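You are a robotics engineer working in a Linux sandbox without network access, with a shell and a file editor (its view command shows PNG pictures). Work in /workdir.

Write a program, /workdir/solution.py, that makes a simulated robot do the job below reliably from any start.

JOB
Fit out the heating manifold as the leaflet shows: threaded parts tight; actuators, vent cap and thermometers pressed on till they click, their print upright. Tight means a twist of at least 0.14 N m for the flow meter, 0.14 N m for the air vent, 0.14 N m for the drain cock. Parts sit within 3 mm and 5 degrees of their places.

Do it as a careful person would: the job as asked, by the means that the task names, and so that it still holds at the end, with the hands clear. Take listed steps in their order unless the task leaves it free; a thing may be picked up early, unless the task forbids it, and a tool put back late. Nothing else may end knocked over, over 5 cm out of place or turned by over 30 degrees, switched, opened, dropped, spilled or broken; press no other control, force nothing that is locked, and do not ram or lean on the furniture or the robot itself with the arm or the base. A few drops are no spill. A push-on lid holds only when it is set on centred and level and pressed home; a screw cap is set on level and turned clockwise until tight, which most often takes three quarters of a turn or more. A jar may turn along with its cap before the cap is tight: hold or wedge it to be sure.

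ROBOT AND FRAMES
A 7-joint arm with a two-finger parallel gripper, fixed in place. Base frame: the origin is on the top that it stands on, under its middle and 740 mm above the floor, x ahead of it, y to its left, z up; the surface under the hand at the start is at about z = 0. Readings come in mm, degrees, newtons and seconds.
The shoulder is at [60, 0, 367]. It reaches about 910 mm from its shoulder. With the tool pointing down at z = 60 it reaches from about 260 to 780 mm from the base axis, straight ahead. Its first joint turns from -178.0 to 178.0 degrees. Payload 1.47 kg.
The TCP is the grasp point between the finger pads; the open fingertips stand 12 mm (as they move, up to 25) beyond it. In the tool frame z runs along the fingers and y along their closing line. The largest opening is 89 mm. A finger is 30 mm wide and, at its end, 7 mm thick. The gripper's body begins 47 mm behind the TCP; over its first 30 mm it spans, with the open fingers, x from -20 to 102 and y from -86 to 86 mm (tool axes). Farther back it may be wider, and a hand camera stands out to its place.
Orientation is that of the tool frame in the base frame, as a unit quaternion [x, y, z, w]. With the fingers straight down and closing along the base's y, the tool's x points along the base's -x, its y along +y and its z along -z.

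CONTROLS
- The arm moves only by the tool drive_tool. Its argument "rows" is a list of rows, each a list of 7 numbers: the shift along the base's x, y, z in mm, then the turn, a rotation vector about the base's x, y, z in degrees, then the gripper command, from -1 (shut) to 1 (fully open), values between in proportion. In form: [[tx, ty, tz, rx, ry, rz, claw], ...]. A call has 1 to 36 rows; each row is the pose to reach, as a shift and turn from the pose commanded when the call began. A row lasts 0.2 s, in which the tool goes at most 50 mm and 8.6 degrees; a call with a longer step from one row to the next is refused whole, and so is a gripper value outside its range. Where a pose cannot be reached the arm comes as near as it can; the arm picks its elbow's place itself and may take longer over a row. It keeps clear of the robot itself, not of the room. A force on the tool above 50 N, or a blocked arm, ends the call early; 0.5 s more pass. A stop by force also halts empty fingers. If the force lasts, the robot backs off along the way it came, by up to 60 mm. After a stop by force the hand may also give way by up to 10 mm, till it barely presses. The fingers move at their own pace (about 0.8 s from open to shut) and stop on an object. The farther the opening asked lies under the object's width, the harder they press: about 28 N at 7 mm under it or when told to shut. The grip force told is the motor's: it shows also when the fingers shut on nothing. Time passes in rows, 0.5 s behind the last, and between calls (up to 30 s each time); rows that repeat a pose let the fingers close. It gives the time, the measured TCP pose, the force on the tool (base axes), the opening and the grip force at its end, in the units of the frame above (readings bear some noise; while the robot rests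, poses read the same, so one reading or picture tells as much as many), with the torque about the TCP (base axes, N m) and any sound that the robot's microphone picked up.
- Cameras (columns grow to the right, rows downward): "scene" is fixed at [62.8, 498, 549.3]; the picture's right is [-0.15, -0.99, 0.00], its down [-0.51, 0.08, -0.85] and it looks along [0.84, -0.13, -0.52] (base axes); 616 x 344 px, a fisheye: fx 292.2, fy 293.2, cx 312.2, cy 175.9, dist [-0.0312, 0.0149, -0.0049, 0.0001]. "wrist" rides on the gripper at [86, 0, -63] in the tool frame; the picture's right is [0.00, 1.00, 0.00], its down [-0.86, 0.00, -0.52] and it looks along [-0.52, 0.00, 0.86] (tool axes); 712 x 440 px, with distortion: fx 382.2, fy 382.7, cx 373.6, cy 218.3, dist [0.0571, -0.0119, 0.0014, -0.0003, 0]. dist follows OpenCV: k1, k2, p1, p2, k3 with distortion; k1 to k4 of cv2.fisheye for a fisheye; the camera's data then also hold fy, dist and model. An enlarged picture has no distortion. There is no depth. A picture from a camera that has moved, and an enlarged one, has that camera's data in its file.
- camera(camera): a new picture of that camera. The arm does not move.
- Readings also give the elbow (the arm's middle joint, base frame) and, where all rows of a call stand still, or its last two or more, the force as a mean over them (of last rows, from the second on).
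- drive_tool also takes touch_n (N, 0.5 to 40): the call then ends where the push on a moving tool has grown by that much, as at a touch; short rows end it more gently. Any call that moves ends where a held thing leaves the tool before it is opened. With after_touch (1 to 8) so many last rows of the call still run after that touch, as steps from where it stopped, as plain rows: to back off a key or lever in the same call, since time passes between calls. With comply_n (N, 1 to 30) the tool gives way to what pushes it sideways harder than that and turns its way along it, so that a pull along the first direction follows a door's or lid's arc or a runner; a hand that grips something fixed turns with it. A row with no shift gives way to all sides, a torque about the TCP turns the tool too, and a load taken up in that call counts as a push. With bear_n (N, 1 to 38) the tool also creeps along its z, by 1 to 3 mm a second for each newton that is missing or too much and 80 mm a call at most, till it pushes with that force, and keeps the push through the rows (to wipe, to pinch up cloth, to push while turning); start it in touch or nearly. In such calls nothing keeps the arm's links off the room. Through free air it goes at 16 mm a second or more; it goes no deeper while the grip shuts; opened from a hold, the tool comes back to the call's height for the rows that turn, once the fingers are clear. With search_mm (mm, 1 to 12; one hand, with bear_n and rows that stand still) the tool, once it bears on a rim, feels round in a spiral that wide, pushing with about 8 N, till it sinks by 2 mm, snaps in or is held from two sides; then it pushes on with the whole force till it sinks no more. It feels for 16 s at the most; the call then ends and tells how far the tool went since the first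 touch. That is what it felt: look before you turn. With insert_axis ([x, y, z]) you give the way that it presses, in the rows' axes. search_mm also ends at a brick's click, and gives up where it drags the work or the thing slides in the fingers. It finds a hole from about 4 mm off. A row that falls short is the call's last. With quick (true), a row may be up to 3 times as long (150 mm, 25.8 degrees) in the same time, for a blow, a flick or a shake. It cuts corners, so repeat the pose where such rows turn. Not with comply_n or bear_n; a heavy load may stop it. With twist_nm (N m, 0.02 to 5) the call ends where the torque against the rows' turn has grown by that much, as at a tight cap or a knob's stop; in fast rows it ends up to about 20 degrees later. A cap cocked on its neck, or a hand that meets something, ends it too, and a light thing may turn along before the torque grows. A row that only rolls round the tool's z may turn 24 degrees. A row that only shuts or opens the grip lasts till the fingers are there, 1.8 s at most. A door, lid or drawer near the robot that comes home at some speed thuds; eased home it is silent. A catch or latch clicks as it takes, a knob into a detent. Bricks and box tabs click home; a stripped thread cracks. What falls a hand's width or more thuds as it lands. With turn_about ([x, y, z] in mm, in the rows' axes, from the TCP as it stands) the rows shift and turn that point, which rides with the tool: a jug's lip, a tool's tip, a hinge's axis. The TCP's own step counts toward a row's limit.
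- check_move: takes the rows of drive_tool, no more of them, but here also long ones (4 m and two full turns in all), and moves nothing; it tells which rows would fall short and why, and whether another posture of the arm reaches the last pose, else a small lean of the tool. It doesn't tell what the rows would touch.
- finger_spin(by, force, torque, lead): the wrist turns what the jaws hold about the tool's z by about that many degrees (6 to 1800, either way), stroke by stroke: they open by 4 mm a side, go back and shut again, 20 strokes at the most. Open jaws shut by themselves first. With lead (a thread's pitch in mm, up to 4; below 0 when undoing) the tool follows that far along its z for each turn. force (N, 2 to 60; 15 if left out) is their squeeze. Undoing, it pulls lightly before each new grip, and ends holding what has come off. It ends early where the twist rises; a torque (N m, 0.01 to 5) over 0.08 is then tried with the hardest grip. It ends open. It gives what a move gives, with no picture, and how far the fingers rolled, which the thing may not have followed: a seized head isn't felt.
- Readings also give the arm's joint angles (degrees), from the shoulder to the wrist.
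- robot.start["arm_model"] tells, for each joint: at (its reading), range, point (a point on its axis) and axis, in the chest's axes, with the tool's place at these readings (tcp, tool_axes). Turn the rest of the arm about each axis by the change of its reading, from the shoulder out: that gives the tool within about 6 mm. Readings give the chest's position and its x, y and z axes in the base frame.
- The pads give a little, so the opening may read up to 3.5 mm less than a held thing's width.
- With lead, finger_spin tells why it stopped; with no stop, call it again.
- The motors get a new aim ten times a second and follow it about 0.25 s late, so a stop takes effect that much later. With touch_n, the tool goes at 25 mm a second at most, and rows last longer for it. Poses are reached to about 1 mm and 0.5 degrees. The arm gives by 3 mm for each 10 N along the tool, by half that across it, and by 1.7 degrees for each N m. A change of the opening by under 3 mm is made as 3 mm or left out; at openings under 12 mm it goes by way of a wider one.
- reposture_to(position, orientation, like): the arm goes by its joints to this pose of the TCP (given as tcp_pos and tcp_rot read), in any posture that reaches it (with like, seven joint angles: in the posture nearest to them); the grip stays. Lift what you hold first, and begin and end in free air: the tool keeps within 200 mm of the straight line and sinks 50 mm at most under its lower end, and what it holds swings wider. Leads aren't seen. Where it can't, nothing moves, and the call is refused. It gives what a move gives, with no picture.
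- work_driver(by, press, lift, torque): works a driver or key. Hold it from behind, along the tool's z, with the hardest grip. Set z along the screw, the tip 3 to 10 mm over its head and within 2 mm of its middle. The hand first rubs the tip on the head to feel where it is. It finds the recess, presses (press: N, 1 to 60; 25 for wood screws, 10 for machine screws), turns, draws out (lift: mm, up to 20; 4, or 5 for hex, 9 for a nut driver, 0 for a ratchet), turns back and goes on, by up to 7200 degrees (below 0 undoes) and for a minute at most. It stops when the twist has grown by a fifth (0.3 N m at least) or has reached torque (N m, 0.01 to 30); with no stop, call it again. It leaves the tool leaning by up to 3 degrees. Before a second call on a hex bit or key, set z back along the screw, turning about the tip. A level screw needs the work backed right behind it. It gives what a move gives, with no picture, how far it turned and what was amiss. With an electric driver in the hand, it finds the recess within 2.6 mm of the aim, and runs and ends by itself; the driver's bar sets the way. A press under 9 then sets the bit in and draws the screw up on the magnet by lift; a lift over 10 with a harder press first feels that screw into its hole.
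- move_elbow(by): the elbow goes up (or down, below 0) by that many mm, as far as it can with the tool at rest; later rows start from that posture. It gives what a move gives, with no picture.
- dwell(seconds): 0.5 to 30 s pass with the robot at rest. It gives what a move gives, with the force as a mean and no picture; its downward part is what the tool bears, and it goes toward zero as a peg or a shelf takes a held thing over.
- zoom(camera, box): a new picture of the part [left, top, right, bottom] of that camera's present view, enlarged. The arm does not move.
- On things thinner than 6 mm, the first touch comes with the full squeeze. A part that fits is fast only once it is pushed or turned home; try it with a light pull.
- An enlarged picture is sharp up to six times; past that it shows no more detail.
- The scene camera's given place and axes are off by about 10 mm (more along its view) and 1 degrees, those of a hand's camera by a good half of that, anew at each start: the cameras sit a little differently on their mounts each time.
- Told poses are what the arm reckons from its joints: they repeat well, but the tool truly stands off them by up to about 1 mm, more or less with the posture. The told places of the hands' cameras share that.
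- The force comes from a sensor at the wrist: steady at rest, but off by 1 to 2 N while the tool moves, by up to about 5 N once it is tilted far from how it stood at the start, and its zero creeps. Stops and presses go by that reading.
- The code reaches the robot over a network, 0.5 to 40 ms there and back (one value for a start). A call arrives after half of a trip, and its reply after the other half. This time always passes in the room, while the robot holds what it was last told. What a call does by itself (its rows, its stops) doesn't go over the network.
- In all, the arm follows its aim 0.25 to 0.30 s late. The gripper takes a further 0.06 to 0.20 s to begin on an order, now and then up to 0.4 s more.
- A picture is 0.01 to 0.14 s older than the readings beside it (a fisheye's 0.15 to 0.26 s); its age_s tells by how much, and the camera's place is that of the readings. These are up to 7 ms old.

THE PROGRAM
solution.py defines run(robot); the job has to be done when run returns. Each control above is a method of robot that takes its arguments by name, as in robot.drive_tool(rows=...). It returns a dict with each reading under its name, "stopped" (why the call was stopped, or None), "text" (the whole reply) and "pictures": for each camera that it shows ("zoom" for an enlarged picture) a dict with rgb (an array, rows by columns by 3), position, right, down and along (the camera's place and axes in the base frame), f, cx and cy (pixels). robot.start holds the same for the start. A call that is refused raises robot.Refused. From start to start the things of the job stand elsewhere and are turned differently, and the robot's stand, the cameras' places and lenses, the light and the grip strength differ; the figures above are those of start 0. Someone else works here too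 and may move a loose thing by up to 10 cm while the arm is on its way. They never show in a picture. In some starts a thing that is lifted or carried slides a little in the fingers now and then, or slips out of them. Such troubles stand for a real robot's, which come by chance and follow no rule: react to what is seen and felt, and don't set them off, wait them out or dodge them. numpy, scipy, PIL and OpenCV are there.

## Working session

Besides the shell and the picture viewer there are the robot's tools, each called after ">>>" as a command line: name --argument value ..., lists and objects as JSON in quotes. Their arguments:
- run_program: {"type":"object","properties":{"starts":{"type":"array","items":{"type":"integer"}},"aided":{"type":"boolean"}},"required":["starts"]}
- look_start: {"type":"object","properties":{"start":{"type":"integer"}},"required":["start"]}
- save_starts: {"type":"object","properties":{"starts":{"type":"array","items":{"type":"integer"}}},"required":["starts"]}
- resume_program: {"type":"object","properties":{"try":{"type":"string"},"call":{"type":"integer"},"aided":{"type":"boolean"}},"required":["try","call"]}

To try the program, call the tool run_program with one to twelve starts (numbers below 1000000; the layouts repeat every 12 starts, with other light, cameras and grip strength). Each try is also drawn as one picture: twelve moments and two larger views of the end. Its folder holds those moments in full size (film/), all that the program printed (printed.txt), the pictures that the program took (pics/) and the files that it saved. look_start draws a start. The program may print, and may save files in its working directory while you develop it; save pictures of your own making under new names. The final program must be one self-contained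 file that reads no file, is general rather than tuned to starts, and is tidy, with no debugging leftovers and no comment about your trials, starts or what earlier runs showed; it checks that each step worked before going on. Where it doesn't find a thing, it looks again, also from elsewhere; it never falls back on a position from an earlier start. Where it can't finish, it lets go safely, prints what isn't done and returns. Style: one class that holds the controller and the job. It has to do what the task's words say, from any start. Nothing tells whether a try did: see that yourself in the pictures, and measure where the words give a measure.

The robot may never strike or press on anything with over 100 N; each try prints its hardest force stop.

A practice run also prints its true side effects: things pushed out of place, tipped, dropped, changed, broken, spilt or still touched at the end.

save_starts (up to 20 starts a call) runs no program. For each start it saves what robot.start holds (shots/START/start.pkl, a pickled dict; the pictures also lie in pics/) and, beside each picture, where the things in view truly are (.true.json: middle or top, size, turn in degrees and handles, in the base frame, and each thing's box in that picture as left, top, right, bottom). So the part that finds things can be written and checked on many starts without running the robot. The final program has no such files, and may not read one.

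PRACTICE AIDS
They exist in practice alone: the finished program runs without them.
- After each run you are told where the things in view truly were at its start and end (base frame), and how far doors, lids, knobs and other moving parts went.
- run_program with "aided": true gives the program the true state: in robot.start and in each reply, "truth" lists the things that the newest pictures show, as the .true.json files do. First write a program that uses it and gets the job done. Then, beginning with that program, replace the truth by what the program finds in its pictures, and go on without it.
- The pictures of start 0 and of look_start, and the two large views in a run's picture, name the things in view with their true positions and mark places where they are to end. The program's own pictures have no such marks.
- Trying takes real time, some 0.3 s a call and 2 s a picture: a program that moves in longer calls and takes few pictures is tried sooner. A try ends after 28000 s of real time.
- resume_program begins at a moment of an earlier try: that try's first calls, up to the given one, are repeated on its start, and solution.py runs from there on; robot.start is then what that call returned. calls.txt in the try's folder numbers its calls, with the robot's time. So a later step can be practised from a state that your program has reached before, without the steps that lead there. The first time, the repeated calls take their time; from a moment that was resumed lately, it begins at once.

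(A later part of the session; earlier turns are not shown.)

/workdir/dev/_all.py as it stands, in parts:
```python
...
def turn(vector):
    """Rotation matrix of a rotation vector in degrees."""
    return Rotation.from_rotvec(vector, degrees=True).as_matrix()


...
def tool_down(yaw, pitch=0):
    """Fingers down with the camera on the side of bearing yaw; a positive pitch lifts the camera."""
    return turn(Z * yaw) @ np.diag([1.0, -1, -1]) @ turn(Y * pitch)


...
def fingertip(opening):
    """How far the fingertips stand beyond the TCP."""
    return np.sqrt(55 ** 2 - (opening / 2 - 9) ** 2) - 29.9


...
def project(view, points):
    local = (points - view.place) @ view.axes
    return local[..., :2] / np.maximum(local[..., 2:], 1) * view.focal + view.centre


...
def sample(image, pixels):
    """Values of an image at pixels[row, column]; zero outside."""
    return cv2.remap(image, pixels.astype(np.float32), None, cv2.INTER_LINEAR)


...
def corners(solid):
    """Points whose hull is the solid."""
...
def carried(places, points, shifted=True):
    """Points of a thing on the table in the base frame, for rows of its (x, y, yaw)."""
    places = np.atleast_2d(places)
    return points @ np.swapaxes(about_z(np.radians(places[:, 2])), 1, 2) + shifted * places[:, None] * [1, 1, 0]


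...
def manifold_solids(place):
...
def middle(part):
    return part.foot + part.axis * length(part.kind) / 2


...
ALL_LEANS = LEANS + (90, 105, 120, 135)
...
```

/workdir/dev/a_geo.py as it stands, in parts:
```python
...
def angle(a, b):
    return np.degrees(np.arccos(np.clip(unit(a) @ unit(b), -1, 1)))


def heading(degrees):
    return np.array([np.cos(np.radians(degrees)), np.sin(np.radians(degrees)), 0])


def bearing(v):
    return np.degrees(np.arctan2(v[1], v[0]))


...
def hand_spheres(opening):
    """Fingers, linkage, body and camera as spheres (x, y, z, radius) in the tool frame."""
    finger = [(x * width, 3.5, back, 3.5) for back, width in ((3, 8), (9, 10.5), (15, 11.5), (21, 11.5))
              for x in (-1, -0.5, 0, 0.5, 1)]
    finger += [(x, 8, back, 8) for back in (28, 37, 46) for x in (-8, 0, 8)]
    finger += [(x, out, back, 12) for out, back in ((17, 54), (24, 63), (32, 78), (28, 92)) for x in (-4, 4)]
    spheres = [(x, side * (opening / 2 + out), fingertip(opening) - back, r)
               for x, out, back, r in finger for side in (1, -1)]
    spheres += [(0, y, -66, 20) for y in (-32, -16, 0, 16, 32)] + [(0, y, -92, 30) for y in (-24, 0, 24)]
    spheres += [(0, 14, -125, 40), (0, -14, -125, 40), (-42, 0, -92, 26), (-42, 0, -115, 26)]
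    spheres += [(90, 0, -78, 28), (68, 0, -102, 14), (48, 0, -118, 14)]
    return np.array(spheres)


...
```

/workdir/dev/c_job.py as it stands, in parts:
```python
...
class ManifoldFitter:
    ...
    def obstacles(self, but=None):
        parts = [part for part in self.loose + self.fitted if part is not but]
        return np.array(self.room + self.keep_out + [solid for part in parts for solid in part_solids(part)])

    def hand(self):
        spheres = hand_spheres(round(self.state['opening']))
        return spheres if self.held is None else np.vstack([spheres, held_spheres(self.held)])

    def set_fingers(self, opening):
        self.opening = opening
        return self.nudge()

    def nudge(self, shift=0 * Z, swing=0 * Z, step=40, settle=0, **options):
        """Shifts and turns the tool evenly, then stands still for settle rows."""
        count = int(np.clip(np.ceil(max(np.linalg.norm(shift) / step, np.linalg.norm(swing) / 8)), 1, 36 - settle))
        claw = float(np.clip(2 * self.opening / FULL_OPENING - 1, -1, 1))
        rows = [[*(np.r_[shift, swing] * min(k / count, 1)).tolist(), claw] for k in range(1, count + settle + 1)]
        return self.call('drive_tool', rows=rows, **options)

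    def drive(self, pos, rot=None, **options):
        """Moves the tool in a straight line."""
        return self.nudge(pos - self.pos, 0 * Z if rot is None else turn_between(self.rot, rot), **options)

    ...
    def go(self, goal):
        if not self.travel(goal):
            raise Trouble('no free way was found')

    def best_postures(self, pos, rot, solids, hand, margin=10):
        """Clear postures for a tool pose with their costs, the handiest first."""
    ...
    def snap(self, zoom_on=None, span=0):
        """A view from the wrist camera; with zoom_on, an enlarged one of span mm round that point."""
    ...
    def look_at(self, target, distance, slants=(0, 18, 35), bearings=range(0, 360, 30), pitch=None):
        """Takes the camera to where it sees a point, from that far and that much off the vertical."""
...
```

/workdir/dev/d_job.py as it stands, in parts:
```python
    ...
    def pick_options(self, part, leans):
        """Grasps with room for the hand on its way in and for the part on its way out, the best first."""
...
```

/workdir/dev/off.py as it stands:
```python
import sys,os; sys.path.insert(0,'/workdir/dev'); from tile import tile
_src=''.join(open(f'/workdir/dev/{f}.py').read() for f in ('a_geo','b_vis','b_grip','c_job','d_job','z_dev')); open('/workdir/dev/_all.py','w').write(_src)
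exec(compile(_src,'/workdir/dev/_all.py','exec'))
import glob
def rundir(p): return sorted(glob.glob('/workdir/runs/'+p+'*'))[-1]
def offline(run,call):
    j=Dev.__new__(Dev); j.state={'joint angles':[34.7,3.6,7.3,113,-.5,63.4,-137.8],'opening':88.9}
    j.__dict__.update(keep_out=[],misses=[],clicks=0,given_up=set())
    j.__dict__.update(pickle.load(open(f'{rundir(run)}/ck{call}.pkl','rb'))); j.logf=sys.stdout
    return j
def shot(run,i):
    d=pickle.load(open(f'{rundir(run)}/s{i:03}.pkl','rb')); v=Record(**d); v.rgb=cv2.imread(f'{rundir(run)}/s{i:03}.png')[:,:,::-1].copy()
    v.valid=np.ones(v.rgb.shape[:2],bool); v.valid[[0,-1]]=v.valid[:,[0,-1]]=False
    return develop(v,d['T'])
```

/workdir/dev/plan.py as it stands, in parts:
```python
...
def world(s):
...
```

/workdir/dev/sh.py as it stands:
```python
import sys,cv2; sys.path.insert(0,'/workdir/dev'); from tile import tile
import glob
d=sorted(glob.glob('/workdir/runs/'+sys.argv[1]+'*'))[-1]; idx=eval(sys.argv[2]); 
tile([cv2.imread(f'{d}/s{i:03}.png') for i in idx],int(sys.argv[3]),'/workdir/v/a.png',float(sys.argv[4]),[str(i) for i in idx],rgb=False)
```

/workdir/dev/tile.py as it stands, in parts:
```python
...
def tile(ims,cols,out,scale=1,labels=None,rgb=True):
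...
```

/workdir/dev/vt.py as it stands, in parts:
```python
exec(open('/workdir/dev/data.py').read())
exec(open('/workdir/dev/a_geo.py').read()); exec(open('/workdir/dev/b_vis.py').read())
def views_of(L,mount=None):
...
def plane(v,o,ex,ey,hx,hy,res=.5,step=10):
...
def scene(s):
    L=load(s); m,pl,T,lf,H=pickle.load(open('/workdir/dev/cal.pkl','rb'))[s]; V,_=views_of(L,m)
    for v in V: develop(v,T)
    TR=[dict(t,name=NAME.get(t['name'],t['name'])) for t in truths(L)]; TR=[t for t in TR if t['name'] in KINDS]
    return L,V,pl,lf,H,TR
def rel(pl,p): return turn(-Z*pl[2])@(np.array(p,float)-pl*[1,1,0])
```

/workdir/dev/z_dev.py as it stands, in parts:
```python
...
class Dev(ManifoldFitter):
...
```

```bash
cd /workdir && grep -n "CHECK\|TROUBLE\|RECOVER\|TAKE\|LOOSE" runs/025*/log.txt | cut -c1-900; ./lg 025 30 130
```

```text
30:CHECK 29 make_room
31:LOOSE [('drain cock', [497.0, 549.0, 13.0], 87), ('actuator', [501.0, -116.0, 20.0], 90), ('actuator', [350.0, -145.0, 20.0], 90), ('valve insert', [280.0, 30.0, 14.0], 0), ('flow meter', [416.0, 367.0, 11.0], 96), ('valve insert', [349.0, 241.0, 14.0], 0), ('air vent', [422.0, 473.0, 17.0], 88), ('flow meter', [97.0, 678.0, 11.0], 96), ('lock ring', [233.0, 699.0, 7.0], 0), ('lock ring', [132.0, 429.0, 7.0], 0), ('flow meter', [31.0, 377.0, 11.0], 96), ('lock ring', [178.0, 495.0, 7.0], 0), ('vent cap', [60.0, 515.0, 7.0], 0), ('actuator', [279.0, -263.0, 20.0], 90), ('blue thermometer', [359.0, 22.0, 14.0], 0), ('red thermometer', [110.0, -228.0, 14.0], 0), ('valve insert', [179.0, -273.0, 14.0], 0)]
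32:TAKE flow meter [416.1 366.7  10.5] [ 9.9  0.6 -1. ] lean 120 1 cost 70
55:TAKE valve insert [349.2 241.3  14.5] [ 0.  0. 10.] lean 15 1 cost 51
76:CHECK 63 flow meter 1
77:TAKE flow meter [ 31.4 377.   10.5] [ 9.9  1.2 -1. ] lean 55 0 cost 15
137:CHECK 117 flow meter 2
138:TAKE flow meter [ 96.9 678.4  10.5] [ 7.4 -6.7 -1. ] lean 45 0 cost 14
158:TROUBLE the flow meter did not go in
159:RECOVER
250:CHECK 198 flow meter 2
251:TAKE flow meter [ 438.  -271.8   10.5] [-7.5 -6.5 -1. ] lean 65 0 cost 16
280:TROUBLE the flow meter is not in its port
281:RECOVER
285:CHECK 225 flow meter 2
289:TAKE flow meter [390.  252.   10.5] [ 1.2  9.9 -1. ] lean 45 0 cost 71
300:TROUBLE the fingers did not get round the flow meter
301:RECOVER
303:CHECK 236 flow meter 2
304:TAKE flow meter [389.7 251.9  10.5] [ 1.1  9.9 -1. ] lean 45 0 cost 70
314:TROUBLE the fingers did not get round the flow meter
315:RECOVER
317:CHECK 244 flow meter 2
318:TAKE flow meter [390.1 251.9  10.5] [ 1.1  9.9 -1. ] lean 45 0 cost 70
328:TROUBLE the fingers did not get round the flow meter
329:RECOVER
331:CHECK 252 flow meter 2
402:TROUBLE no flow meter was found
403:RECOVER
30 t=58 drive {n: 1 [0 0 0 0 0 0 -0.5]} p [ 139.1 -233.9 359.7] F [-0.6 0.2 0.4] w 22.4
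31 t=60 repos {} p [438.6 -96.5 310.8] F [-1 -0.4 0.8] w 22.4
32 t=63 repos {} p [394.4 386.9 223.4] F [0.2 -0.9 0.4] w 22.4
33 t=64 repos {} p [394.8 386.6 93. ] F [-0.4 -0.9 0.3] w 22.4
 TRUE {centre: [416 366 11] yaw: 3 tilt: 96 foot_top_z: [-5 26]}
 SEEN (array([416.5 366.1 10.5]) np.float64(0.63))
35 t=65 drive {n: 1 [11.5 -5.6 -24.1 0 0.3 -0.4 -0.5]} p [405.7 382.3 69.8] F [0 -1 0.8] w 22.4
36 t=68 drive {touch_n: 5 n: 9 [18.2 -9.9 -38.1 0 -0.4 -0.2 -0.5]} p [424.5 371.2 32.6] F [0.1 -0.9 1.3] w 22.4 stopped in row 9: touch; stopped in row 9: touch;
37 t=70 drive {n: 1 [0 0 0 0 0 0 -1]} p [423.7 371.5 32.2] F [0.2 -0.6 0.6] w 14.7
38 t=72 drive {n: 4 [0 0 70 0 0 0 -1]} p [422.5 371.7 102.2] F [0.2 -0.7 0.2] w 14.7
39 t=73 repos {} p [250.9 422.5 264.5] F [0 -1.5 0.3] w 14.7
40 t=75 repos {} p [466.4 80.9 225.3] F [-1.3 -1 0.7] w 14.7
41 t=77 repos {} p [ 322. -252. 196.7] F [-2.2 -0.4 0.8] w 14.7
42 t=78 repos {} p [ 431.9 -274. 77.4] F [-1.3 -0.1 0.1] w 14.7
 TRUE {centre: [438 -268 55] yaw: 154 tilt: 96 foot_top_z: [37 73]}
 HOLD guess [ 437.4 -268.6 55.4] fit [ 438. -267.1 55.7] [-67.1 -65.8 -34.1] slide [ -1.2 0.7 3.1 -14. ] 0.15
44 t=80 drive {n: 1 [-1.1 -1.3 0.1 0 -0.2 0 -1]} p [ 429.7 -276.6 77.7] F [-1.1 -0.1 -0.2] w 14.7
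45 t=84 drive {touch_n: 2.5 n: 18 [1.1 1.3 -51.2 0.1 -0.1 -0.1 -1]} p [ 430.3 -275.1 34.5] F [-1.2 0.6 1.7] w 14.7 stopped in row 17: touch; stopped in row 17: touch;
46 t=85 drive {n: 1 [0 0 0 0 0 0 -0.4]} p [ 430.4 -275.2 34.4] F [-0.8 0.1 0.4] w 24.9
47 t=87 drive {n: 4 [14.5 14.2 45.7 0 0 0 -0.4]} p [ 445.2 -260.6 80.2] F [-0.8 0.4 0.5] w 24.9
TAKE valve insert [349.2 241.3 14.5] [ 0. 0. 10.] lean 15 1 cost 51
48 t=89 drive {n: 1 [0 0 0 0 0 0 -0.3]} p [ 445.3 -261. 80. ] F [-1.1 0.2 0.3] w 28.8
49 t=90 repos {} p [ 445.9 -261.4 300.5] F [-0.6 -0.5 -0.1] w 28.8
50 t=96 repos {} p [371.4 241.6 331.1] F [-0.5 0.2 0.5] w 28.8
51 t=98 repos {} p [371.9 241.6 111.2] F [-0.6 0.5 0.2] w 28.8
 TRUE {centre: [349 241 15] yaw: 70 tilt: 0 foot_top_z: [0 29]}
 SEEN (array([350.4 241. 14.5]) np.float64(0.69))
53 t=99 drive {n: 1 [-6.2 -0.6 -27.4 0.1 -0.1 0 -0.2]} p [365.2 241.1 83.8] F [-0.3 0.2 0.4] w 35.6
54 t=102 drive {touch_n: 5 n: 9 [-10.4 -0.1 -40.6 0.1 -0.1 0 -0.2]} p [355.3 240.7 43. ] F [-0.2 0.3 0.5] w 35.6
55 t=103 drive {n: 1 [0 0 0 0 0 0 -1]} p [355.3 240.7 42.9] F [-0.4 0.2 0.3] w 22.0
56 t=104 drive {n: 4 [0 0 70 0 0 0 -1]} p [355.1 240.4 112.8] F [-0.3 0.4 0.2] w 22.0
57 t=106 repos {} p [383.2 240.8 149.9] F [0 0.2 0] w 22.0
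58 t=109 repos {} p [402.2 236.6 88.3] F [0.4 -0.2 0] w 22.0
 TRUE {centre: [406 241 60] yaw: -65 tilt: 0 foot_top_z: [45 75]}
 HOLD guess [405.3 239.7 59.6] fit [405.9 240.3 60. ] [ -0. -0.1 100. ] slide [ 0.9 -0. -0.2 0. ] 0.38
60 t=110 drive {n: 1 [0.5 0.4 -0.1 0 0 0 -1]} p [403.2 237. 87.8] F [0.3 0 -0.3] w 22.0
61 t=113 drive {touch_n: 2.5 n: 17 [-0.5 0 -50.6 0 0 -0.1 -1]} p [402.6 236.7 42.7] F [0.1 -0.3 0.8] w 22.0 stopped in row 17: touch; stopped in row 17: touch;
62 t=114 drive {n: 1 [0 0 0 0 0 0 -0.3]} p [402.6 236.7 42.6] F [0.1 0.1 0.2] w 31.7
63 t=116 drive {n: 4 [-9.2 -9.2 48.3 0 0 0 -0.3]} p [393. 227.3 90.6] F [0.4 0.1 0.1] w 31.7
CHECK 63 flow meter 1
TAKE flow meter [ 31.4 377. 10.5] [ 9.9 1.2 -1. ] lean 55 0 cost 15
64 t=120 drive {n: 1 [0 0 0 0 0 0 -0.3]} p [393.8 227.5 90.7] F [0.5 0.3 0] w 28.4
65 t=121 repos {} p [393.7 227.7 151.1] F [0.7 -0.3 0.2] w 28.4
66 t=124 repos {} p [103. 385.5 139.7] F [-1.3 0.2 0.5] w 28.4
67 t=125 repos {} p [102.7 386.2 79.6] F [-1 0.1 0.8] w 28.4
 TRUE {centre: [31 377 11] yaw: 8 tilt: 96 foot_top_z: [-5 26]}
 SEEN (array([ 31.3 377.2 10.5]) np.float64(0.61))
69 t=126 drive {n: 1 [-18.3 -1.5 -21.3 0.1 -0.2 1 -0.3]} p [ 84.7 384.2 57.9] F [-1.2 0.2 0.7] w 28.4
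70 t=129 drive {touch_n: 5 n: 9 [-27.5 -3.3 -31.3 0 0.2 0.1 -0.3]} p [ 58.6 381.3 28.8] F [-1.4 0.4 1.4] w 28.4 stopped in row 9: touch; stopped in row 9: touch;
71 t=130 drive {n: 1 [0 0 0 0 0 0 -1]} p [ 58.8 381.3 28.9] F [-1.1 0.2 1.1] w 14.7
72 t=131 drive {n: 4 [0 0 70 0 0 0 -1]} p [ 59. 380.9 99.3] F [-1.3 -0.1 0.3] w 14.7
73 t=132 repos {} p [ 59.2 380.4 159.4] F [-1.3 0.2 0] w 14.7
73 reposture_to {} REFUSED it found no way there; nothing moved [ 36.3 17.9 36.1 134.3 32.5 54.8 -139.7] [ 0.5 11.8 -1.8 135.6 35.3 80.7 21.9] [327. 127. 197.]
74 t=135 repos {} p [239. 279.8 167.4] F [-1.2 0.3 0.5] w 14.7
75 t=137 repos {} p [327.6 125.9 197.3] F [-0.9 0.1 0.4] w 14.7
76 t=138 repos {} p [327.4 127.4 136.3] F [-0.6 0.4 0.5] w 14.7
 TRUE {centre: [312 142 110] yaw: -45 tilt: 0 foot_top_z: [80 141]}
 HOLD guess [314.2 140.7 112. ] fit [312.6 142.4 110.3] [-6.8 6.8 99.5] slide [-1.3 -0.1 3.9 5.6] 0.42
78 t=139 drive {n: 1 [-0.3 -0.6 0.5 0 -0.1 0.1 -1]} p [327.1 126.3 136.9] F [-0.8 0.6 0.3] w 14.7
79 t=141 drive {touch_n: 3 n: 9 [0 0.5 -26.1 0 -0.1 0.1 -1]} p [328.3 125.7 123.7] F [-0.4 -0.2 0.5] w 14.7 stopped in row 7: touch; stopped in row 7: touch;
80 t=158 drive {bear_n: 8 search_mm: 4 n: 4 [0 0 0 0 0 0 -1]} p [326.1 126.4 121.3] F [-0.9 -1.7 8.1] w 14.7 the tool went since the first touch: [-1.7 0.5 -0.2]
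81 t=159 drive {n: 1 [0 0 3 0 0 0 -1]} p [326. 126.8 121.6] F [-0.2 -2 1.8] w 14.7
82 t=160 drive {n: 1 [0 0 0 0 0 0 -0.4]} p [324.9 127.5 121.6] F [-0.6 0.1 0.7] w 24.9
83 t=162 drive {n: 4 [29 -29 28.7 0 0 0 -0.4]} p [353.6 98.5 150.6] F [-0.8 0.3 0.8] w 24.9
84 t=162 drive {n: 1 [0 0 0 0 0 0 -0.2]} p [353.6 98.6 150.5] F [-0.8 0.5 0.5] w 36.7
85 t=164 repos {} p [313.5 139.8 215.3] F [0 -0.3 0.2] w 36.7
86 t=165 repos {} p [313.2 139.7 155.3] F [0.4 -0.2 0.1] w 36.7
87 t=168 drive {touch_n: 5 n: 9 [0.7 0.3 -44.9 0.2 0 -0.1 -0.2]} p [314.3 140.1 111. ] F [0.2 0 0] w 36.7
88 t=169 drive {n: 1 [0 0 0 0 0 0 -1]} p [314.2 140.1 111. ] F [0 -0.1 0.3] w 20.9
89 t=176 finge {by: 120 lead: 1.5 torque: 0.196 force: 15} p [313.6 139.5 110.6] F [0.1 -0.1 0.3] w 31.7 fingers rolled: 120.0 strokes: 2
90 t=180 drive {n: 16 [0.3 0.5 -0.7 -0.4 -0.2 120.2 -0.3]} p [313.8 139.8 109.8] F [0.4 -0.1 0.3] w 31.7
91 t=188 finge {by: 120 lead: 1.5 torque: 0.196 force: 15} p [313.7 140. 109. ] F [-0.1 0 0.3] w 31.7 fingers rolled: 120.0 strokes: 2
92 t=192 drive {n: 15 [0.2 0 0.4 0.1 0.2 120 -0.3]} p [313.9 140.1 109.1] F [0.2 -0.2 0.5] w 31.7
93 t=199 finge {by: 120 lead: 1.5 torque: 0.196 force: 15} p [313.6 139.5 109.4] F [0.1 -0.3 0.3] w 31.7 fingers rolled: 120.0 strokes: 2
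94 t=203 drive {n: 16 [0.3 0.5 -0.5 -0.2 -0.3 120.1 -0.3]} p [313.8 140.3 108.8] F [0.2 0 0.3] w 31.7
95 t=211 finge {by: 120 lead: 1.5 torque: 0.196 force: 15} p [313.7 139.7 107.8] F [0.2 -0.2 0.5] w 31.7 fingers rolled: 120.0 strokes: 2
96 t=215 drive {n: 15 [0.2 0.3 0.6 0 0.1 119.8 -0.3]} p [314.5 139.9 108.4] F [0.3 -0.2 0.5] w 31.7
97 t=223 finge {by: 120 lead: 1.5 torque: 0.196 force: 15} p [314.1 140.4 107.7] F [0.2 -0.2 0.4] w 31.7 fingers rolled: 120.0 strokes: 2
98 t=226 drive {n: 15 [-0.2 -0.4 0.2 0.1 0 119.8 -0.3]} p [313.6 139.6 108.5] F [-0.3 -0.1 0.7] w 31.7
99 t=234 finge {by: 120 lead: 1.5 torque: 0.196 force: 15} p [313.6 140.3 108. ] F [0.3 0 0.4] w 31.7 fingers rolled: 120.0 strokes: 2
100 t=238 drive {n: 16 [0.3 -0.3 -0.6 0.1 0.2 120.4 -0.3]} p [314.2 139.9 107.4] F [-0.2 -0.2 0.8] w 31.7
101 t=246 finge {by: 120 lead: 1.5 torque: 0.196 force: 15} p [313.8 139.6 106.8] F [0.1 -0.1 0.8] w 31.7 fingers rolled: 120.0 strokes: 2
102 t=249 drive {n: 15 [0.1 0.4 0.1 0.1 0.2 120 -0.3]} p [314.1 139.9 106.8] F [0.1 -0.1 0.6] w 31.7
103 t=257 finge {by: 120 lead: 1.5 torque: 0.196 force: 15} p [313.9 139.9 106.1] F [-0.2 -0.3 0.5] w 31.7 fingers rolled: 120.0 strokes: 2
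104 t=261 drive {n: 15 [0 0.1 0.3 0.3 0 120 -0.3]} p [313.8 140.2 106.3] F [0.3 -0.3 0.6] w 31.7
105 t=269 finge {by: 120 lead: 1.5 torque: 0.196 force: 15} p [314. 140.1 106.6] F [-0.2 -0.2 0.7] w 31.7 fingers rolled: 120.0 strokes: 2
106 t=272 drive {n: 15 [-0.1 -0.1 -0.7 0 0 119.9 -0.3]} p [314.1 140.1 105.5] F [-0.1 -0.1 0] w 31.7
107 t=284 finge {by: 120 lead: 1.5 torque: 0.196 force: 15} p [314. 140. 105.3] F [0.1 -0.2 0.2] w 31.7 the twist at the wrist rose to the torque asked for fingers rolled: 1.0 strokes: 2 stopped: the twist at the wrist rose to the torque asked for
108 t=284 drive {n: 2 [-0.1 0 0.6 0 0 8.5 -0.3]} p [313.8 139.9 105.5] F [-0.2 -0.2 0.6] w 31.7
109 t=286 drive {n: 1 [0 0 0 0 0 0 -1]} p [314.1 140.1 106.1] F [0.1 0.4 0.7] w 20.9
110 t=286 drive {n: 1 [0 0 0 0 0 -1.5 -1]} p [314.1 140.1 106.1] F [0.2 -0.1 1.2] w 20.9
111 t=287 drive {n: 1 [0 0 0 0 0 0.5 -1]} p [314.1 140.1 106.1] F [0.2 0.1 0.8] w 20.9
112 t=288 drive {n: 1 [0 0 0 0 0 0 -0.3]} p [314.1 140.1 106. ] F [0.2 0 0.6] w 32.3
113 t=290 drive {n: 4 [0 0 50 0 0 0 -0.3]} p [313.8 139.9 156. ] F [0.3 -0.1 0.6] w 32.3
114 t=291 drive {n: 1 [0 0 0 0 0 0 -1]} p [313.8 139.9 155.8] F [0.2 -0.4 0.6] w 0.0
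115 t=292 repos {} p [313.9 139.9 192.8] F [0 0.4 0.3] w 0.0
116 t=295 drive {touch_n: 3 n: 14 [0 0.1 -54.4 0 0.1 0.2 -1]} p [313.8 140. 144.6] F [-0.7 -0.3 1.9] w 0.0 stopped in row 14: touch; stopped in row 14: touch;
117 t=296 drive {n: 1 [0 0 40 0 0 0 -1]} p [314. 140.1 185. ] F [0.3 0 1] w 0.0
CHECK 117 flow meter 2
TAKE flow meter [ 96.9 678.4 10.5] [ 7.4 -6.7 -1. ] lean 45 0 cost 14
118 t=298 drive {n: 1 [0 0 0 0 0 0 -0.3]} p [313.9 140. 184.6] F [-0.1 -0.1 0.4] w 28.8
119 t=301 repos {} p [157.8 623.5 68.3] F [-1.2 0.2 1.3] w 28.8
 TRUE {centre: [96 678 11] yaw: -42 tilt: 96 foot_top_z: [-5 26]}
 SEEN (array([ 96.7 678. 10.5]) np.float64(0.53))
121 t=303 drive {n: 1 [-15.8 14.3 -17.1 0 0.1 0.3 -0.3]} p [142.8 637.5 51.5] F [-0.9 0 1.3] w 28.8
122 t=306 drive {touch_n: 5 n: 9 [-25.2 21.9 -26.7 0 0.1 0.3 -0.3]} p [118.4 658.4 27.4] F [-0.9 0.1 1.2] w 28.8 stopped in row 9: touch; stopped in row 9: touch;
123 t=307 drive {n: 1 [0 0 0 0 0 0 -1]} p [119.6 658.4 27.4] F [-0.5 1.1 3.9] w 15.2
124 t=309 drive {n: 4 [0 0 70 0 0 0 -1]} p [118.3 658.1 96.2] F [-0.8 0.2 0.8] w 15.2
125 t=313 repos {} p [326.5 211.8 199.1] F [-1.7 0 0.8] w 15.2
126 t=314 repos {} p [325.7 212.4 138.6] F [-1.7 -0.5 1.2] w 15.2
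 TRUE {centre: [311 199 110] yaw: 44 tilt: 1 foot_top_z: [79 140]}
 HOLD guess [313.7 200.4 112.2] fit [309. 196.9 109.7] [-5.9 -5.9 99.7] slide [-3.6 -0.8 6.4 4.6] 0.28
128 t=315 drive {n: 1 [0.2 -0.3 0.3 -0.1 0.2 0.1 -1]} p [325.8 212.4 138.7] F [-1.5 -0.2 0.7] w 15.2
129 t=317 drive {touch_n: 3 n: 9 [0.1 -0.3 -25.8 0 0.1 0.2 -1]} p [326.2 212.6 127.1] F [-2.1 0 1.7] w 15.2 stopped in row 6: touch; stopped in row 6: touch;
130 t=331 drive {bear_n: 8 search_mm: 4 n: 4 [0 0 0 0 0 0 -1]} p [328.2 214.5 123.8] F [-1.5 -0.1 1.5] w 14.7 stopped in row 4: it sank and bears again or is held from two sides; the commanded pose is now the measured one the tool went since the first touch: [1.7 1.7 -3.2] stopped in row 4: it sank and bears again or is held fro
```

```bash
cd /workdir && ./lg 025 131 142 | cut -c1-200; echo ...; ./lg 025 199 236 | cut -c1-220; python3 dev/sh.py 025 "[14,15,16,17,18,19,20,21,22]" 3 0.6; grep shot runs/025*/log.txt | sed -n 12,24p | tr '\n' ';'
```

```text
131 t=332 drive {n: 1 [0 0 3 0 0 0 -1]} p [328.2 214.4 123.9] F [0.2 1.4 -8.6] w 14.7
132 t=333 drive {n: 2 [0 0 23 0 0 0 -1]} p [328.7 214.7 150.7] F [-1.6 0.1 1.4] w 0.0 stopped in row 2: the held thing left the tool; the commanded pose is now the measured one stopped in row 2: the h
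TROUBLE the flow meter did not go in
RECOVER
133 t=334 dwell {seconds: 1} p [328.4 214.4 150.3] F [-1.7 -0.2 1] w 0.0
134 t=336 repos {} p [400. 255.3 358.8] F [0 -0.4 0.4] w 0.0
 TRUE {centre: [314 200 95] yaw: 43 tilt: 0 foot_top_z: [65 126]}
136 t=341 repos {} p [230.1 131.7 359.4] F [-0.6 0.4 0.8] w 0.0
 TRUE {centre: [314 140 90] yaw: -50 tilt: 0 foot_top_z: [59 120]}
138 t=345 repos {} p [441.5 457.7 359.2] F [0.6 -0.2 0.7] w 0.0
 TRUE {centre: [314 200 95] yaw: 43 tilt: 0 foot_top_z: [65 126]}
140 t=348 repos {} p [481.6 -52.1 359.4] F [0.3 0 0.2] w 0.0
 TRUE {centre: [314 140 90] yaw: -50 tilt: 0 foot_top_z: [59 120]}
142 t=351 repos {} p [337.2 291.5 328. ] F [0.3 0.3 0.5] w 0.0
 TRUE {centre: [314 200 95] yaw: 43 tilt: 0 foot_top_z: [65 126]}
...
199 t=436 drive {n: 1 [0 0 0 0 0 0 -0.3]} p [256.4 281. 225.1] F [0.2 -0.1 0.6] w 28.8
200 t=438 repos {} p [455.2 52.9 230.6] F [0.2 0.3 0.5] w 28.8
201 t=440 repos {} p [ 392.8 -310.9 88. ] F [0.4 -0.4 0.1] w 28.8
 TRUE {centre: [438 -271 11] yaw: -140 tilt: 96 foot_top_z: [-5 26]}
 SEEN (array([ 437.6 -271.2 10.5]) np.float64(0.65))
203 t=441 drive {n: 1 [10.5 10.5 -24.3 0.1 -0.2 -0.1 -0.3]} p [ 403.7 -300.3 64.1] F [0.6 -0.7 0.2] w 28.8
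204 t=443 drive {touch_n: 5 n: 9 [16 13.9 -36.4 -0.4 0.2 -0.2 -0.3]} p [ 419.7 -286.3 29.1] F [0.3 -0.6 1] w 28.8 stopped in row 9: touch; stopped in row 9: touch;
205 t=444 drive {n: 1 [0 0 0 0 0 0 -1]} p [ 419.6 -286.2 29.3] F [0.2 -0.4 0.8] w 14.7
206 t=446 drive {n: 4 [0 0 70 0 0 0 -1]} p [ 418.8 -285.9 99. ] F [0.6 -0.8 0.2] w 14.7
207 t=448 repos {} p [610.8 -45.1 346.9] F [0.3 -0.2 0] w 14.7
208 t=450 repos {} p [627.1 73.2 478.4] F [0.7 -0.9 0] w 14.7
209 t=454 repos {} p [424.5 345.6 290.1] F [-0.8 -0.8 0.7] w 14.7
210 t=455 repos {} p [334.3 225.8 139.2] F [19 15.7 9.4] w 14.7
 TRUE {centre: [326 211 116] yaw: 48 tilt: 15 foot_top_z: [83 149]}
 HOLD guess [325.2 209.2 117.1] fit [322.1 203.1 112.1] [ 3.6 8.8 99.5] slide [ 3. 0.3 7. -7. ] 0.34
212 t=456 drive {n: 1 [-10.7 -8.9 -5.2 -1 1.4 -0.5 -1]} p [334.3 220.7 138.5] F [37.6 18.8 18.7] w 14.3
213 t=457 drive {touch_n: 3 n: 11 [-10.7 -3.8 -30.5 -0.5 2.2 -0.4 -1]} p [334.3 220.4 138.4] F [0 2.3 3.9] w 14.7 stopped in row 2: touch; stopped in row 2: touch;
214 t=463 drive {bear_n: 8 search_mm: 4 n: 4 [0 0 0 0 0 0 -1]} p [338.1 229.6 108.6] F [-2.5 -0.6 2.2] w 14.7 stopped in row 4: it sank and bears again or is held from two sides; the commanded pose is now the measured on
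215 t=464 drive {n: 1 [0 0 3 0 0 0 -1]} p [337.9 229.3 111.6] F [-2.1 -0.8 1.3] w 14.7
216 t=465 drive {n: 1 [0 0 0 0 0 0 -0.4]} p [337.9 229.3 111.6] F [-2.1 -1 1.9] w 24.9
217 t=466 drive {n: 4 [22.7 39.2 21.1 0 0 0 -0.4]} p [360.5 268.5 133.1] F [-2.8 -1.1 1.8] w 24.9
218 t=467 drive {n: 1 [0 0 0 0 0 0 -0.2]} p [360.7 268.8 133.1] F [-2.5 -1.1 2] w 36.7
219 t=470 repos {} p [313.3 199.3 208.2] F [-0.2 -0.1 0.4] w 36.7
220 t=471 repos {} p [313.5 199.3 148. ] F [-0.3 -0.3 0.7] w 36.7
221 t=473 drive {touch_n: 5 n: 9 [0.3 0.7 -44.8 0.2 -0.2 -0.1 -0.2]} p [314. 200.2 103. ] F [-0.6 -0.3 0.4] w 36.7
222 t=474 drive {n: 1 [0 0 0 0 0 0 -1]} p [313.9 200. 102.8] F [-0.1 -0.9 0.6] w 27.5
TROUBLE the flow meter is not in its port
RECOVER
223 t=476 dwell {seconds: 1} p [313.9 200. 102.8] F [-0.1 -1.2 0.4] w 27.5
224 t=477 drive {n: 1 [0 0 0 0 0 0 -0.2]} p [313.9 200. 102.8] F [-0.2 -0.3 0.2] w 37.2
225 t=480 drive {touch_n: 20 n: 10 [0 -0.2 45 0 0 0 -0.2]} p [313.8 199.7 148.6] F [0 -0.6 0.7] w 37.2
CHECK 225 flow meter 2
226 t=481 repos {} p [400.6 234.4 359.9] F [-0.3 -0.3 0.7] w 37.2
 TRUE {centre: [314 200 95] yaw: 38 tilt: 0 foot_top_z: [65 126]}
TAKE flow meter [390. 252. 10.5] [ 1.2 9.9 -1. ] lean 45 0 cost 71
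228 t=483 drive {n: 1 [0 0 0 0 0 0 -0.5]} p [400.5 234.7 359.3] F [0.1 -0.3 0.4] w 22.4
229 t=485 repos {} p [425.7 303.6 283.3] F [-0.8 -0.4 0.7] w 22.4
230 t=488 repos {} p [400. 333.2 68.8] F [-1.6 -0.8 1.3] w 22.4
 TRUE {centre: [390 252 11] yaw: 84 tilt: 96 foot_top_z: [-5 26]}
 SEEN (array([389.7 251.9 10.5]) np.float64(0.51))
232 t=489 drive {n: 1 [-3.5 -21.1 -17.6 0.2 0 0.7 -0.5]} p [396.2 313.4 51.6] F [-1.6 -0.6 1.4] w 22.4
233 t=491 drive {touch_n: 5 n: 9 [-3.4 -33.7 -26.8 -0.2 0 -0.1 -0.5]} p [393.3 282.5 27.8] F [-1.5 -1.1 2.1] w 22.4 stopped in row 9: touch; stopped in row 9: touch;
234 t=492 drive {n: 1 [0 0 0 0 0 0 -0.5]} p [393.3 282.8 27.8] F [-1.5 -1.2 1.7] w 22.4
235 t=494 drive {n: 5 [6.1 54.1 44.1 0 0 0 -0.5]} p [399.1 336.5 72.1] F [-1.5 -0.9 1.2] w 22.4
TROUBLE the fingers did not get round the flow meter
RECOVER
236 t=495 dwell {seconds: 1} p [399.1 336.4 72.1] F [-1.4 -0.7 1.2] w 22.4
CHECK 236 flow meter 2
TAKE flow meter [389.7 251.9 10.5] [ 1.1 9.9 -1. ] lean 45 0 cost 70
25 shot 12;29 shot 13;34 shot 14;43 shot 15;52 shot 16;59 shot 17;68 shot 18;77 shot 19;120 shot 20;127 shot 21;135 shot 22;137 shot 23;139 shot 24;
```

View /workdir/v/a.png

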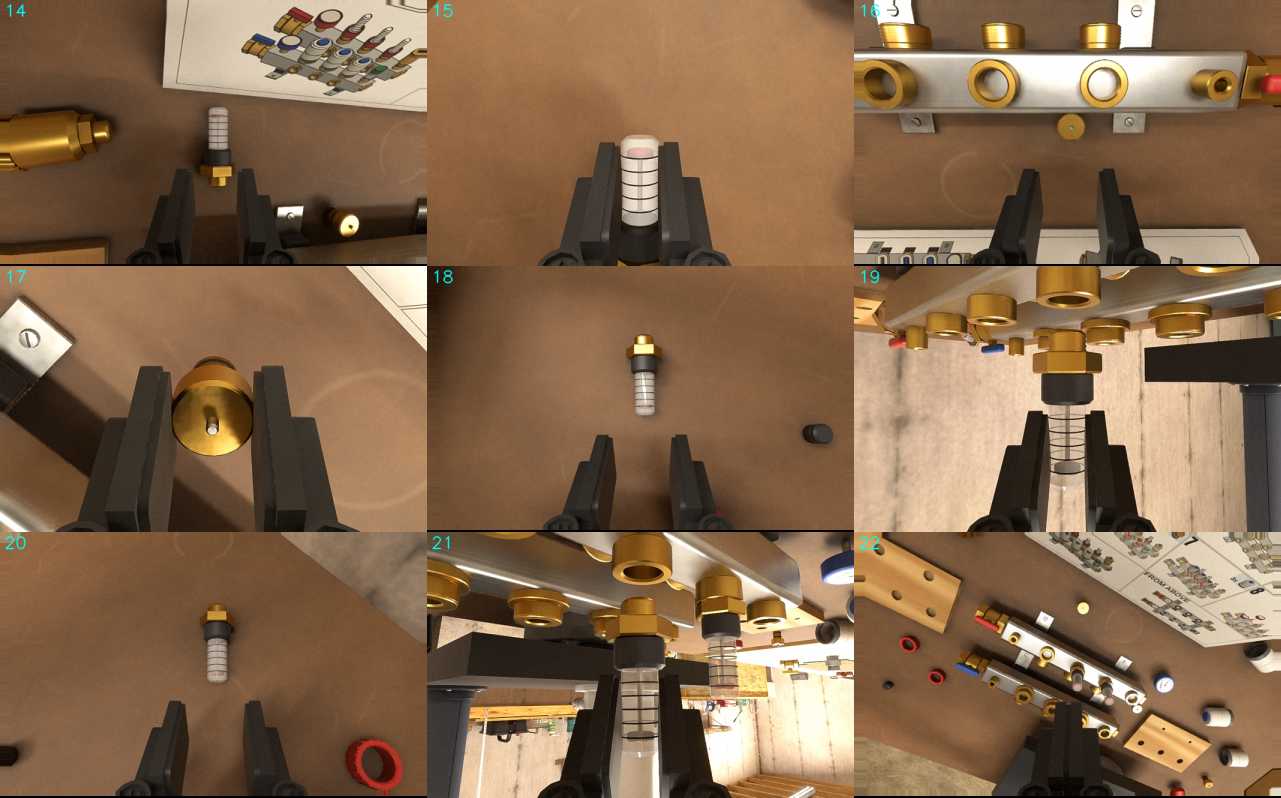

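```bash
cd /workdir
python3 - <<'E'
p='dev/a_geo.py'; s=open(p).read()
s=s.replace('''    finger = [(x * width, 3.5, back, 3.5) for back, width in ((3, 8), (9, 10.5), (15, 11.5), (21, 11.5))
              for x in (-1, -0.5, 0, 0.5, 1)]
''','''    finger = [(x, 3.5, back, 3.5) for back in (3.5, 9, 15, 21) for x in (-11.5, -5.75, 0, 5.75, 11.5)]
    finger += [(x, out, back, 0.5) for x in (-14.6, 14.6) for out in (0.5, 6.5) for back in (0.4, 10)]
''')
open(p,'w').write(s)
E
cat > dev/t.py <<'E'
__name__='x'; exec(open('/workdir/dev/plan.py').read())
ims=[]
for s in (3,4,5,8,10):
    L,V,pl,lf,H,TR=scene(s); j=world(s)
    for p in j.loose:
        r=rel(pl,middle(p))
        if abs(r[0])<110 and abs(r[1])<230:
            print(s,p.kind,r.round(),p.tilt,round(bearing(p.axis)-pl[2]),len(j.pick_options(p,ALL_LEANS)))
    c=pl*[1,1,0]
    v=min(V,key=lambda v:angle(v.place-c,Z)+1000*(sample(v.clear.astype(np.float32),project(v,carried(pl,np.array([[0,y,0.] for y in(-120,0,120)]))[0])[None]).min()<.9))
    ims.append(plane(v,c+Z*15,heading(pl[2]+90),-heading(pl[2]),240,120,.7,0))
tile(ims,2,'/workdir/v/a.png',1)
E
python3 dev/t.py
```

```text
3 flow meter [ -5. 169.  11.] 96 -116 0
4 blue thermometer [  69. -209.   14.] 0 0 136
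4 lock ring [ 19. 193.   7.] 0 0 0
5 valve insert [86. 17. 14.] 0 45 3
5 air vent [ -5. 120.  17.] 88 76 0
5 actuator [  81. -204.   20.] 90 203 11
8 valve insert [  2. -16.  14.] 0 0 2
8 flow meter [-90. 181.  11.] 96 -91 0
8 red thermometer [109. -30.  14.] 0 0 66
10 actuator [  94. -181.   20.] 90 -123 8
10 lock ring [  2. 158.   7.] 0 0 8
10 valve insert [ 18. -26.  14.] 0 0 0
```

View /workdir/v/a.png

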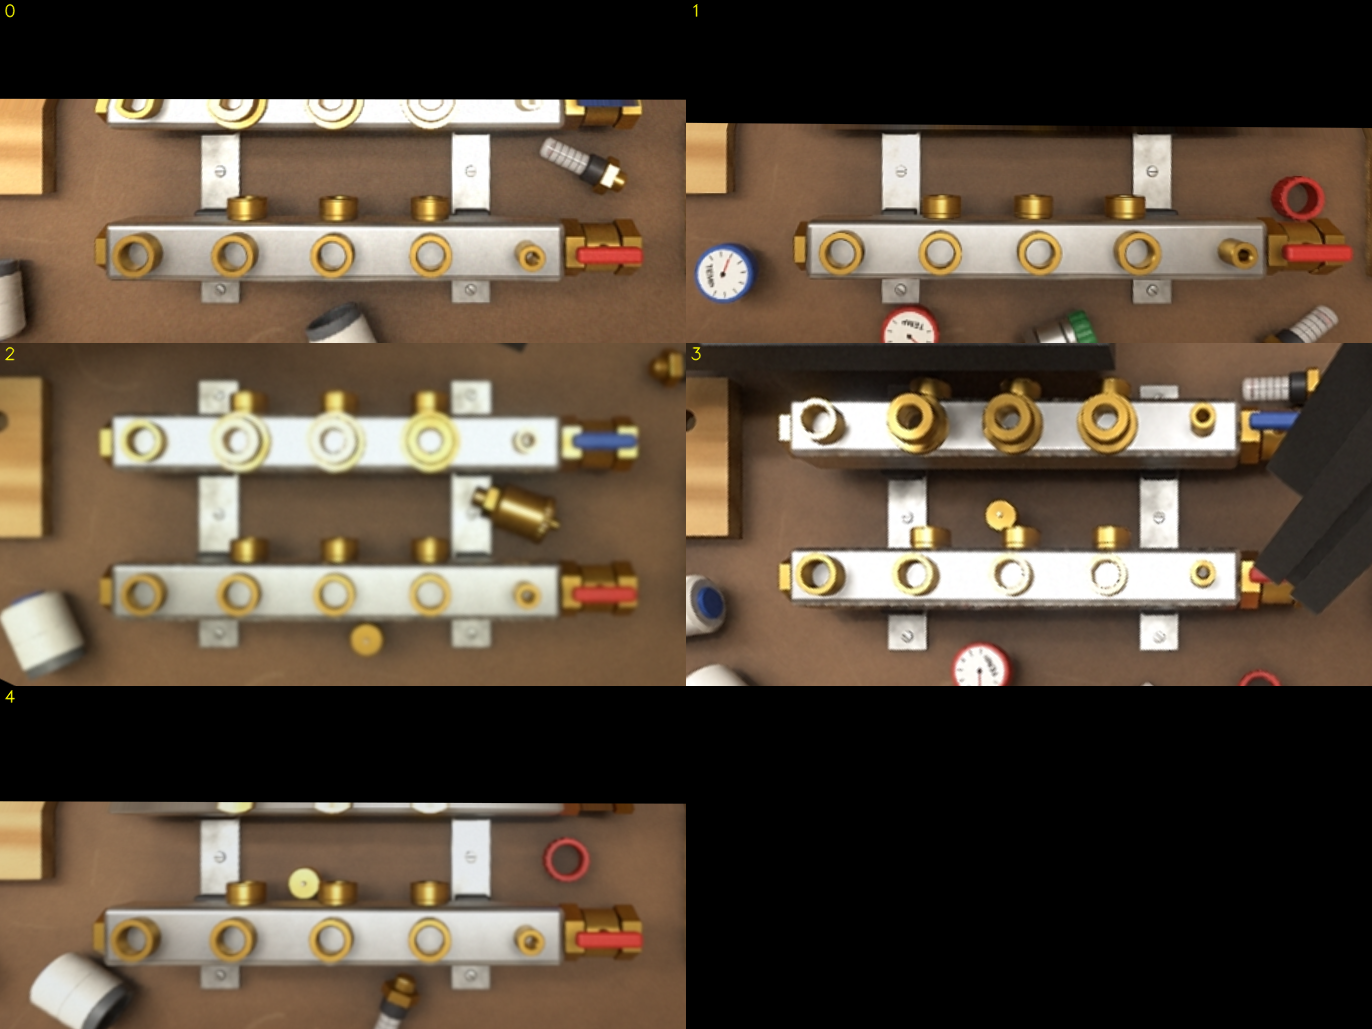

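```bash
cd /workdir && cat > dev/e7.py <<'E'


def run(robot):
    j = Dev(robot, resume=('025_start11', 29))
    R = turn(Z * j.manifold[2]); O = j.manifold * [1, 1, 0]
    W = lambda x, y, z: O + R @ np.array([x, y, z], float)
    rel = lambda: (j.pos - O) @ R
    for tgt, d, sl, be in (((0, 160, 30), 190, (50,), (70, 90, 110)), ((20, 0, 30), 190, (45,), (160, 180, 200)), ((0, 160, 30), 190, (0,), range(0, 360, 30)),
                           ((-48, -90, 20), 200, (55,), (160, 180, 200, 220))):
        if j.look_at(W(*tgt), d, sl, j.manifold[2] + np.array(be)) is not None:
            j.snap(W(*tgt), 110)
    def to(p, yaw, opening):
        j.set_fingers(opening)
        q = j.best_postures(p, tool_down(yaw), j.obstacles(), j.hand())[0][1]
        j.go(q)
    for opening, yaw, depths in ((0, 90, (50, 42, 38, 34, 28, 20, 14, 8, 3)), (24, 90, (20, 12, 8, 3)), (0, 0, (50, 36, 20, 3))):
        f = fingertip(opening)
        to(W(0, 122, 90 + f), yaw + j.manifold[2], opening)
        out = []
        for z in depths:
            j.drive(W(0, 122, z + f), tool_down(yaw + j.manifold[2]), step=5, touch_n=4)
            a = rel()
            j.nudge(R @ X * 28, step=1, touch_n=2.5)
            b = rel()
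            j.drive(W(0, 122, z + f))
            j.nudge(R @ X * -28, step=1, touch_n=2.5)
            c = rel()
            j.drive(W(0, 122, z + f))
            out.append(f'z{a[2] - f:.1f}: +{b[0]:.1f} {c[0]:.1f}')
        print(opening, j.state['opening'], yaw, '; '.join(out))
        j.drive(W(0, 122, 90 + f))
    f = fingertip(0); out = []
    for x, y in ((48, 90), (12, 0), (12, 16), (0, 90), (0, 30), (36, 188), (-72, 90)):
        j.drive(W(x, y, 100 + f))
        j.nudge(-Z * 105, step=3, touch_n=2.5)
        out.append(f'({x},{y}) top {rel()[2] - f:.1f}')
        j.drive(W(x, y, 100 + f))
    print('; '.join(out))
E
./m e7
```

```text
(no output)
```

>>> resume_program --try "025_start11" --call 29

```text
start 11: the program ran to its end; ended at 286 s after 127 calls; force stops 2, the hardest at 50 N; side effects: none; picture: runs/026_start11/film.png
truly, at the start (base frame, mm): lock ring middle [177.0, 496.0, 7.0], turned 39.0 degrees; valve insert middle [349.0, 241.0, 15.0], turned 70.0 degrees; lock ring middle [231.0, 699.0, 7.0], turned -74.0 degrees; valve insert middle [280.0, 31.0, 15.0], turned 87.0 degrees; lock ring middle [132.0, 430.0, 7.0], turned 149.0 degrees; valve insert middle [178.0, -273.0, 15.0], turned -117.0 degrees; flow meter middle [31.0, 377.0, 11.0], turned 8.0 degrees; valve actuator middle [499.0, -115.0, 20.0], turned 79.0 degrees; flow meter middle [416.0, 366.0, 11.0], turned 3.0 degrees; valve actuator middle [278.0, -263.0, 20.0], turned 116.0 degrees; flow meter middle [96.0, 678.0, 11.0], turned -42.0 degrees; valve actuator middle [348.0, -137.0, 20.0], turned -63.0 degrees; red thermometer middle [109.0, -228.0, 15.0], turned -154.0 degrees; blue thermometer middle [357.0, 20.0, 15.0], turned -147.0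 degrees; air vent middle [420.0, 473.0, 17.0], turned 1.0 degrees; vent cap middle [59.0, 514.0, 7.0], turned -28.0 degrees
truly, at the end (base frame, mm): lock ring middle [177.0, 496.0, 7.0], turned 39.0 degrees; valve insert middle [349.0, 241.0, 15.0], turned 70.0 degrees; lock ring middle [231.0, 699.0, 7.0], turned -74.0 degrees; valve insert middle [280.0, 31.0, 15.0], turned 87.0 degrees; lock ring middle [132.0, 430.0, 7.0], turned 149.0 degrees; flow meter middle [31.0, 377.0, 11.0], turned 8.0 degrees; valve actuator middle [499.0, -115.0, 20.0], turned 79.0 degrees; flow meter middle [416.0, 366.0, 11.0], turned 3.0 degrees; valve actuator middle [278.0, -263.0, 20.0], turned 116.0 degrees; flow meter middle [96.0, 678.0, 11.0], turned -42.0 degrees; valve actuator middle [348.0, -137.0, 20.0], turned -63.0 degrees; red thermometer middle [109.0, -228.0, 15.0], turned -154.0 degrees; blue thermometer middle [357.0, 20.0, 15.0], turned -147.0 degrees; air vent middle [420.0, 473.0, 17.0], turned 1.0 degrees; vent cap middle [59.0, 514.0, 7.0], turned -28.0 degrees; drain cock middle [496.0, 549.0, 14.0], turned -80.0 degrees
0 0.0 90 z50.3: +23.0 -22.0; z42.1: +16.3 -15.6; z37.5: +15.9 -15.8; z33.5: +16.0 -15.9; z27.5: +16.0 -15.4; z19.8: +14.1 -13.9; z16.1: +4.5 0.9; z15.9: +2.5 2.4; z16.1: +5.8 1.5
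24 23.1 90 z20.1: +1.0 -0.8; z19.2: +0.6 0.9; z18.8: +1.0 1.0; z19.2: +1.0 1.5
0 0.0 0 z49.9: +14.3 -13.7; z35.8: +14.3 -13.8; z19.9: +14.2 -14.0; z3.2: +13.4 -13.0
(48,90) top 55.9; (12,0) top 51.3; (12,16) top 44.7; (0,90) top 4.0; (0,30) top -0.2; (36,188) top 67.9; (-72,90) top 56.0
```

```bash
cd /workdir && grep -c shot runs/026*/log.txt; cat > dev/t.py <<'E'
exec(open('/workdir/dev/off.py').read())
j=offline('025',29); ims=[]
def wire(v,solids):
    im=v.rgb.copy()
    for s in solids:
        c=corners(s); n=len(c)//2
        if ((c-v.place)@v.axes[:,2]).min()<20: continue
        p=project(v,c)
        for k in range(n):
            for a,b in ((k,(k+1)%n),(n+k,n+(k+1)%n))+(((k,n+k),) if n==4 else ()):
                cv2.line(im,tuple(np.rint(p[a]*8).astype(int).tolist()),tuple(np.rint(p[b]*8).astype(int).tolist()),(0,255,0),1,cv2.LINE_AA,3)
    return im
for i in (15,17,19,21):
    ims.append(wire(shot('026',i),manifold_solids(j.manifold)))
tile(ims,2,'/workdir/v/a.png',1)
E
python3 dev/t.py
```

```text
6Traceback (most recent call last):
  File "/workdir/dev/t.py", line 14, in <module>
    ims.append(wire(shot('026',i),manifold_solids(j.manifold)))
                    ~~~~^^^^^^^^^
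  File "<string>", line 12, in shot
FileNotFoundError: [Errno 2] No such file or directory: '/workdir/runs/026_start11/s021.pkl'
```

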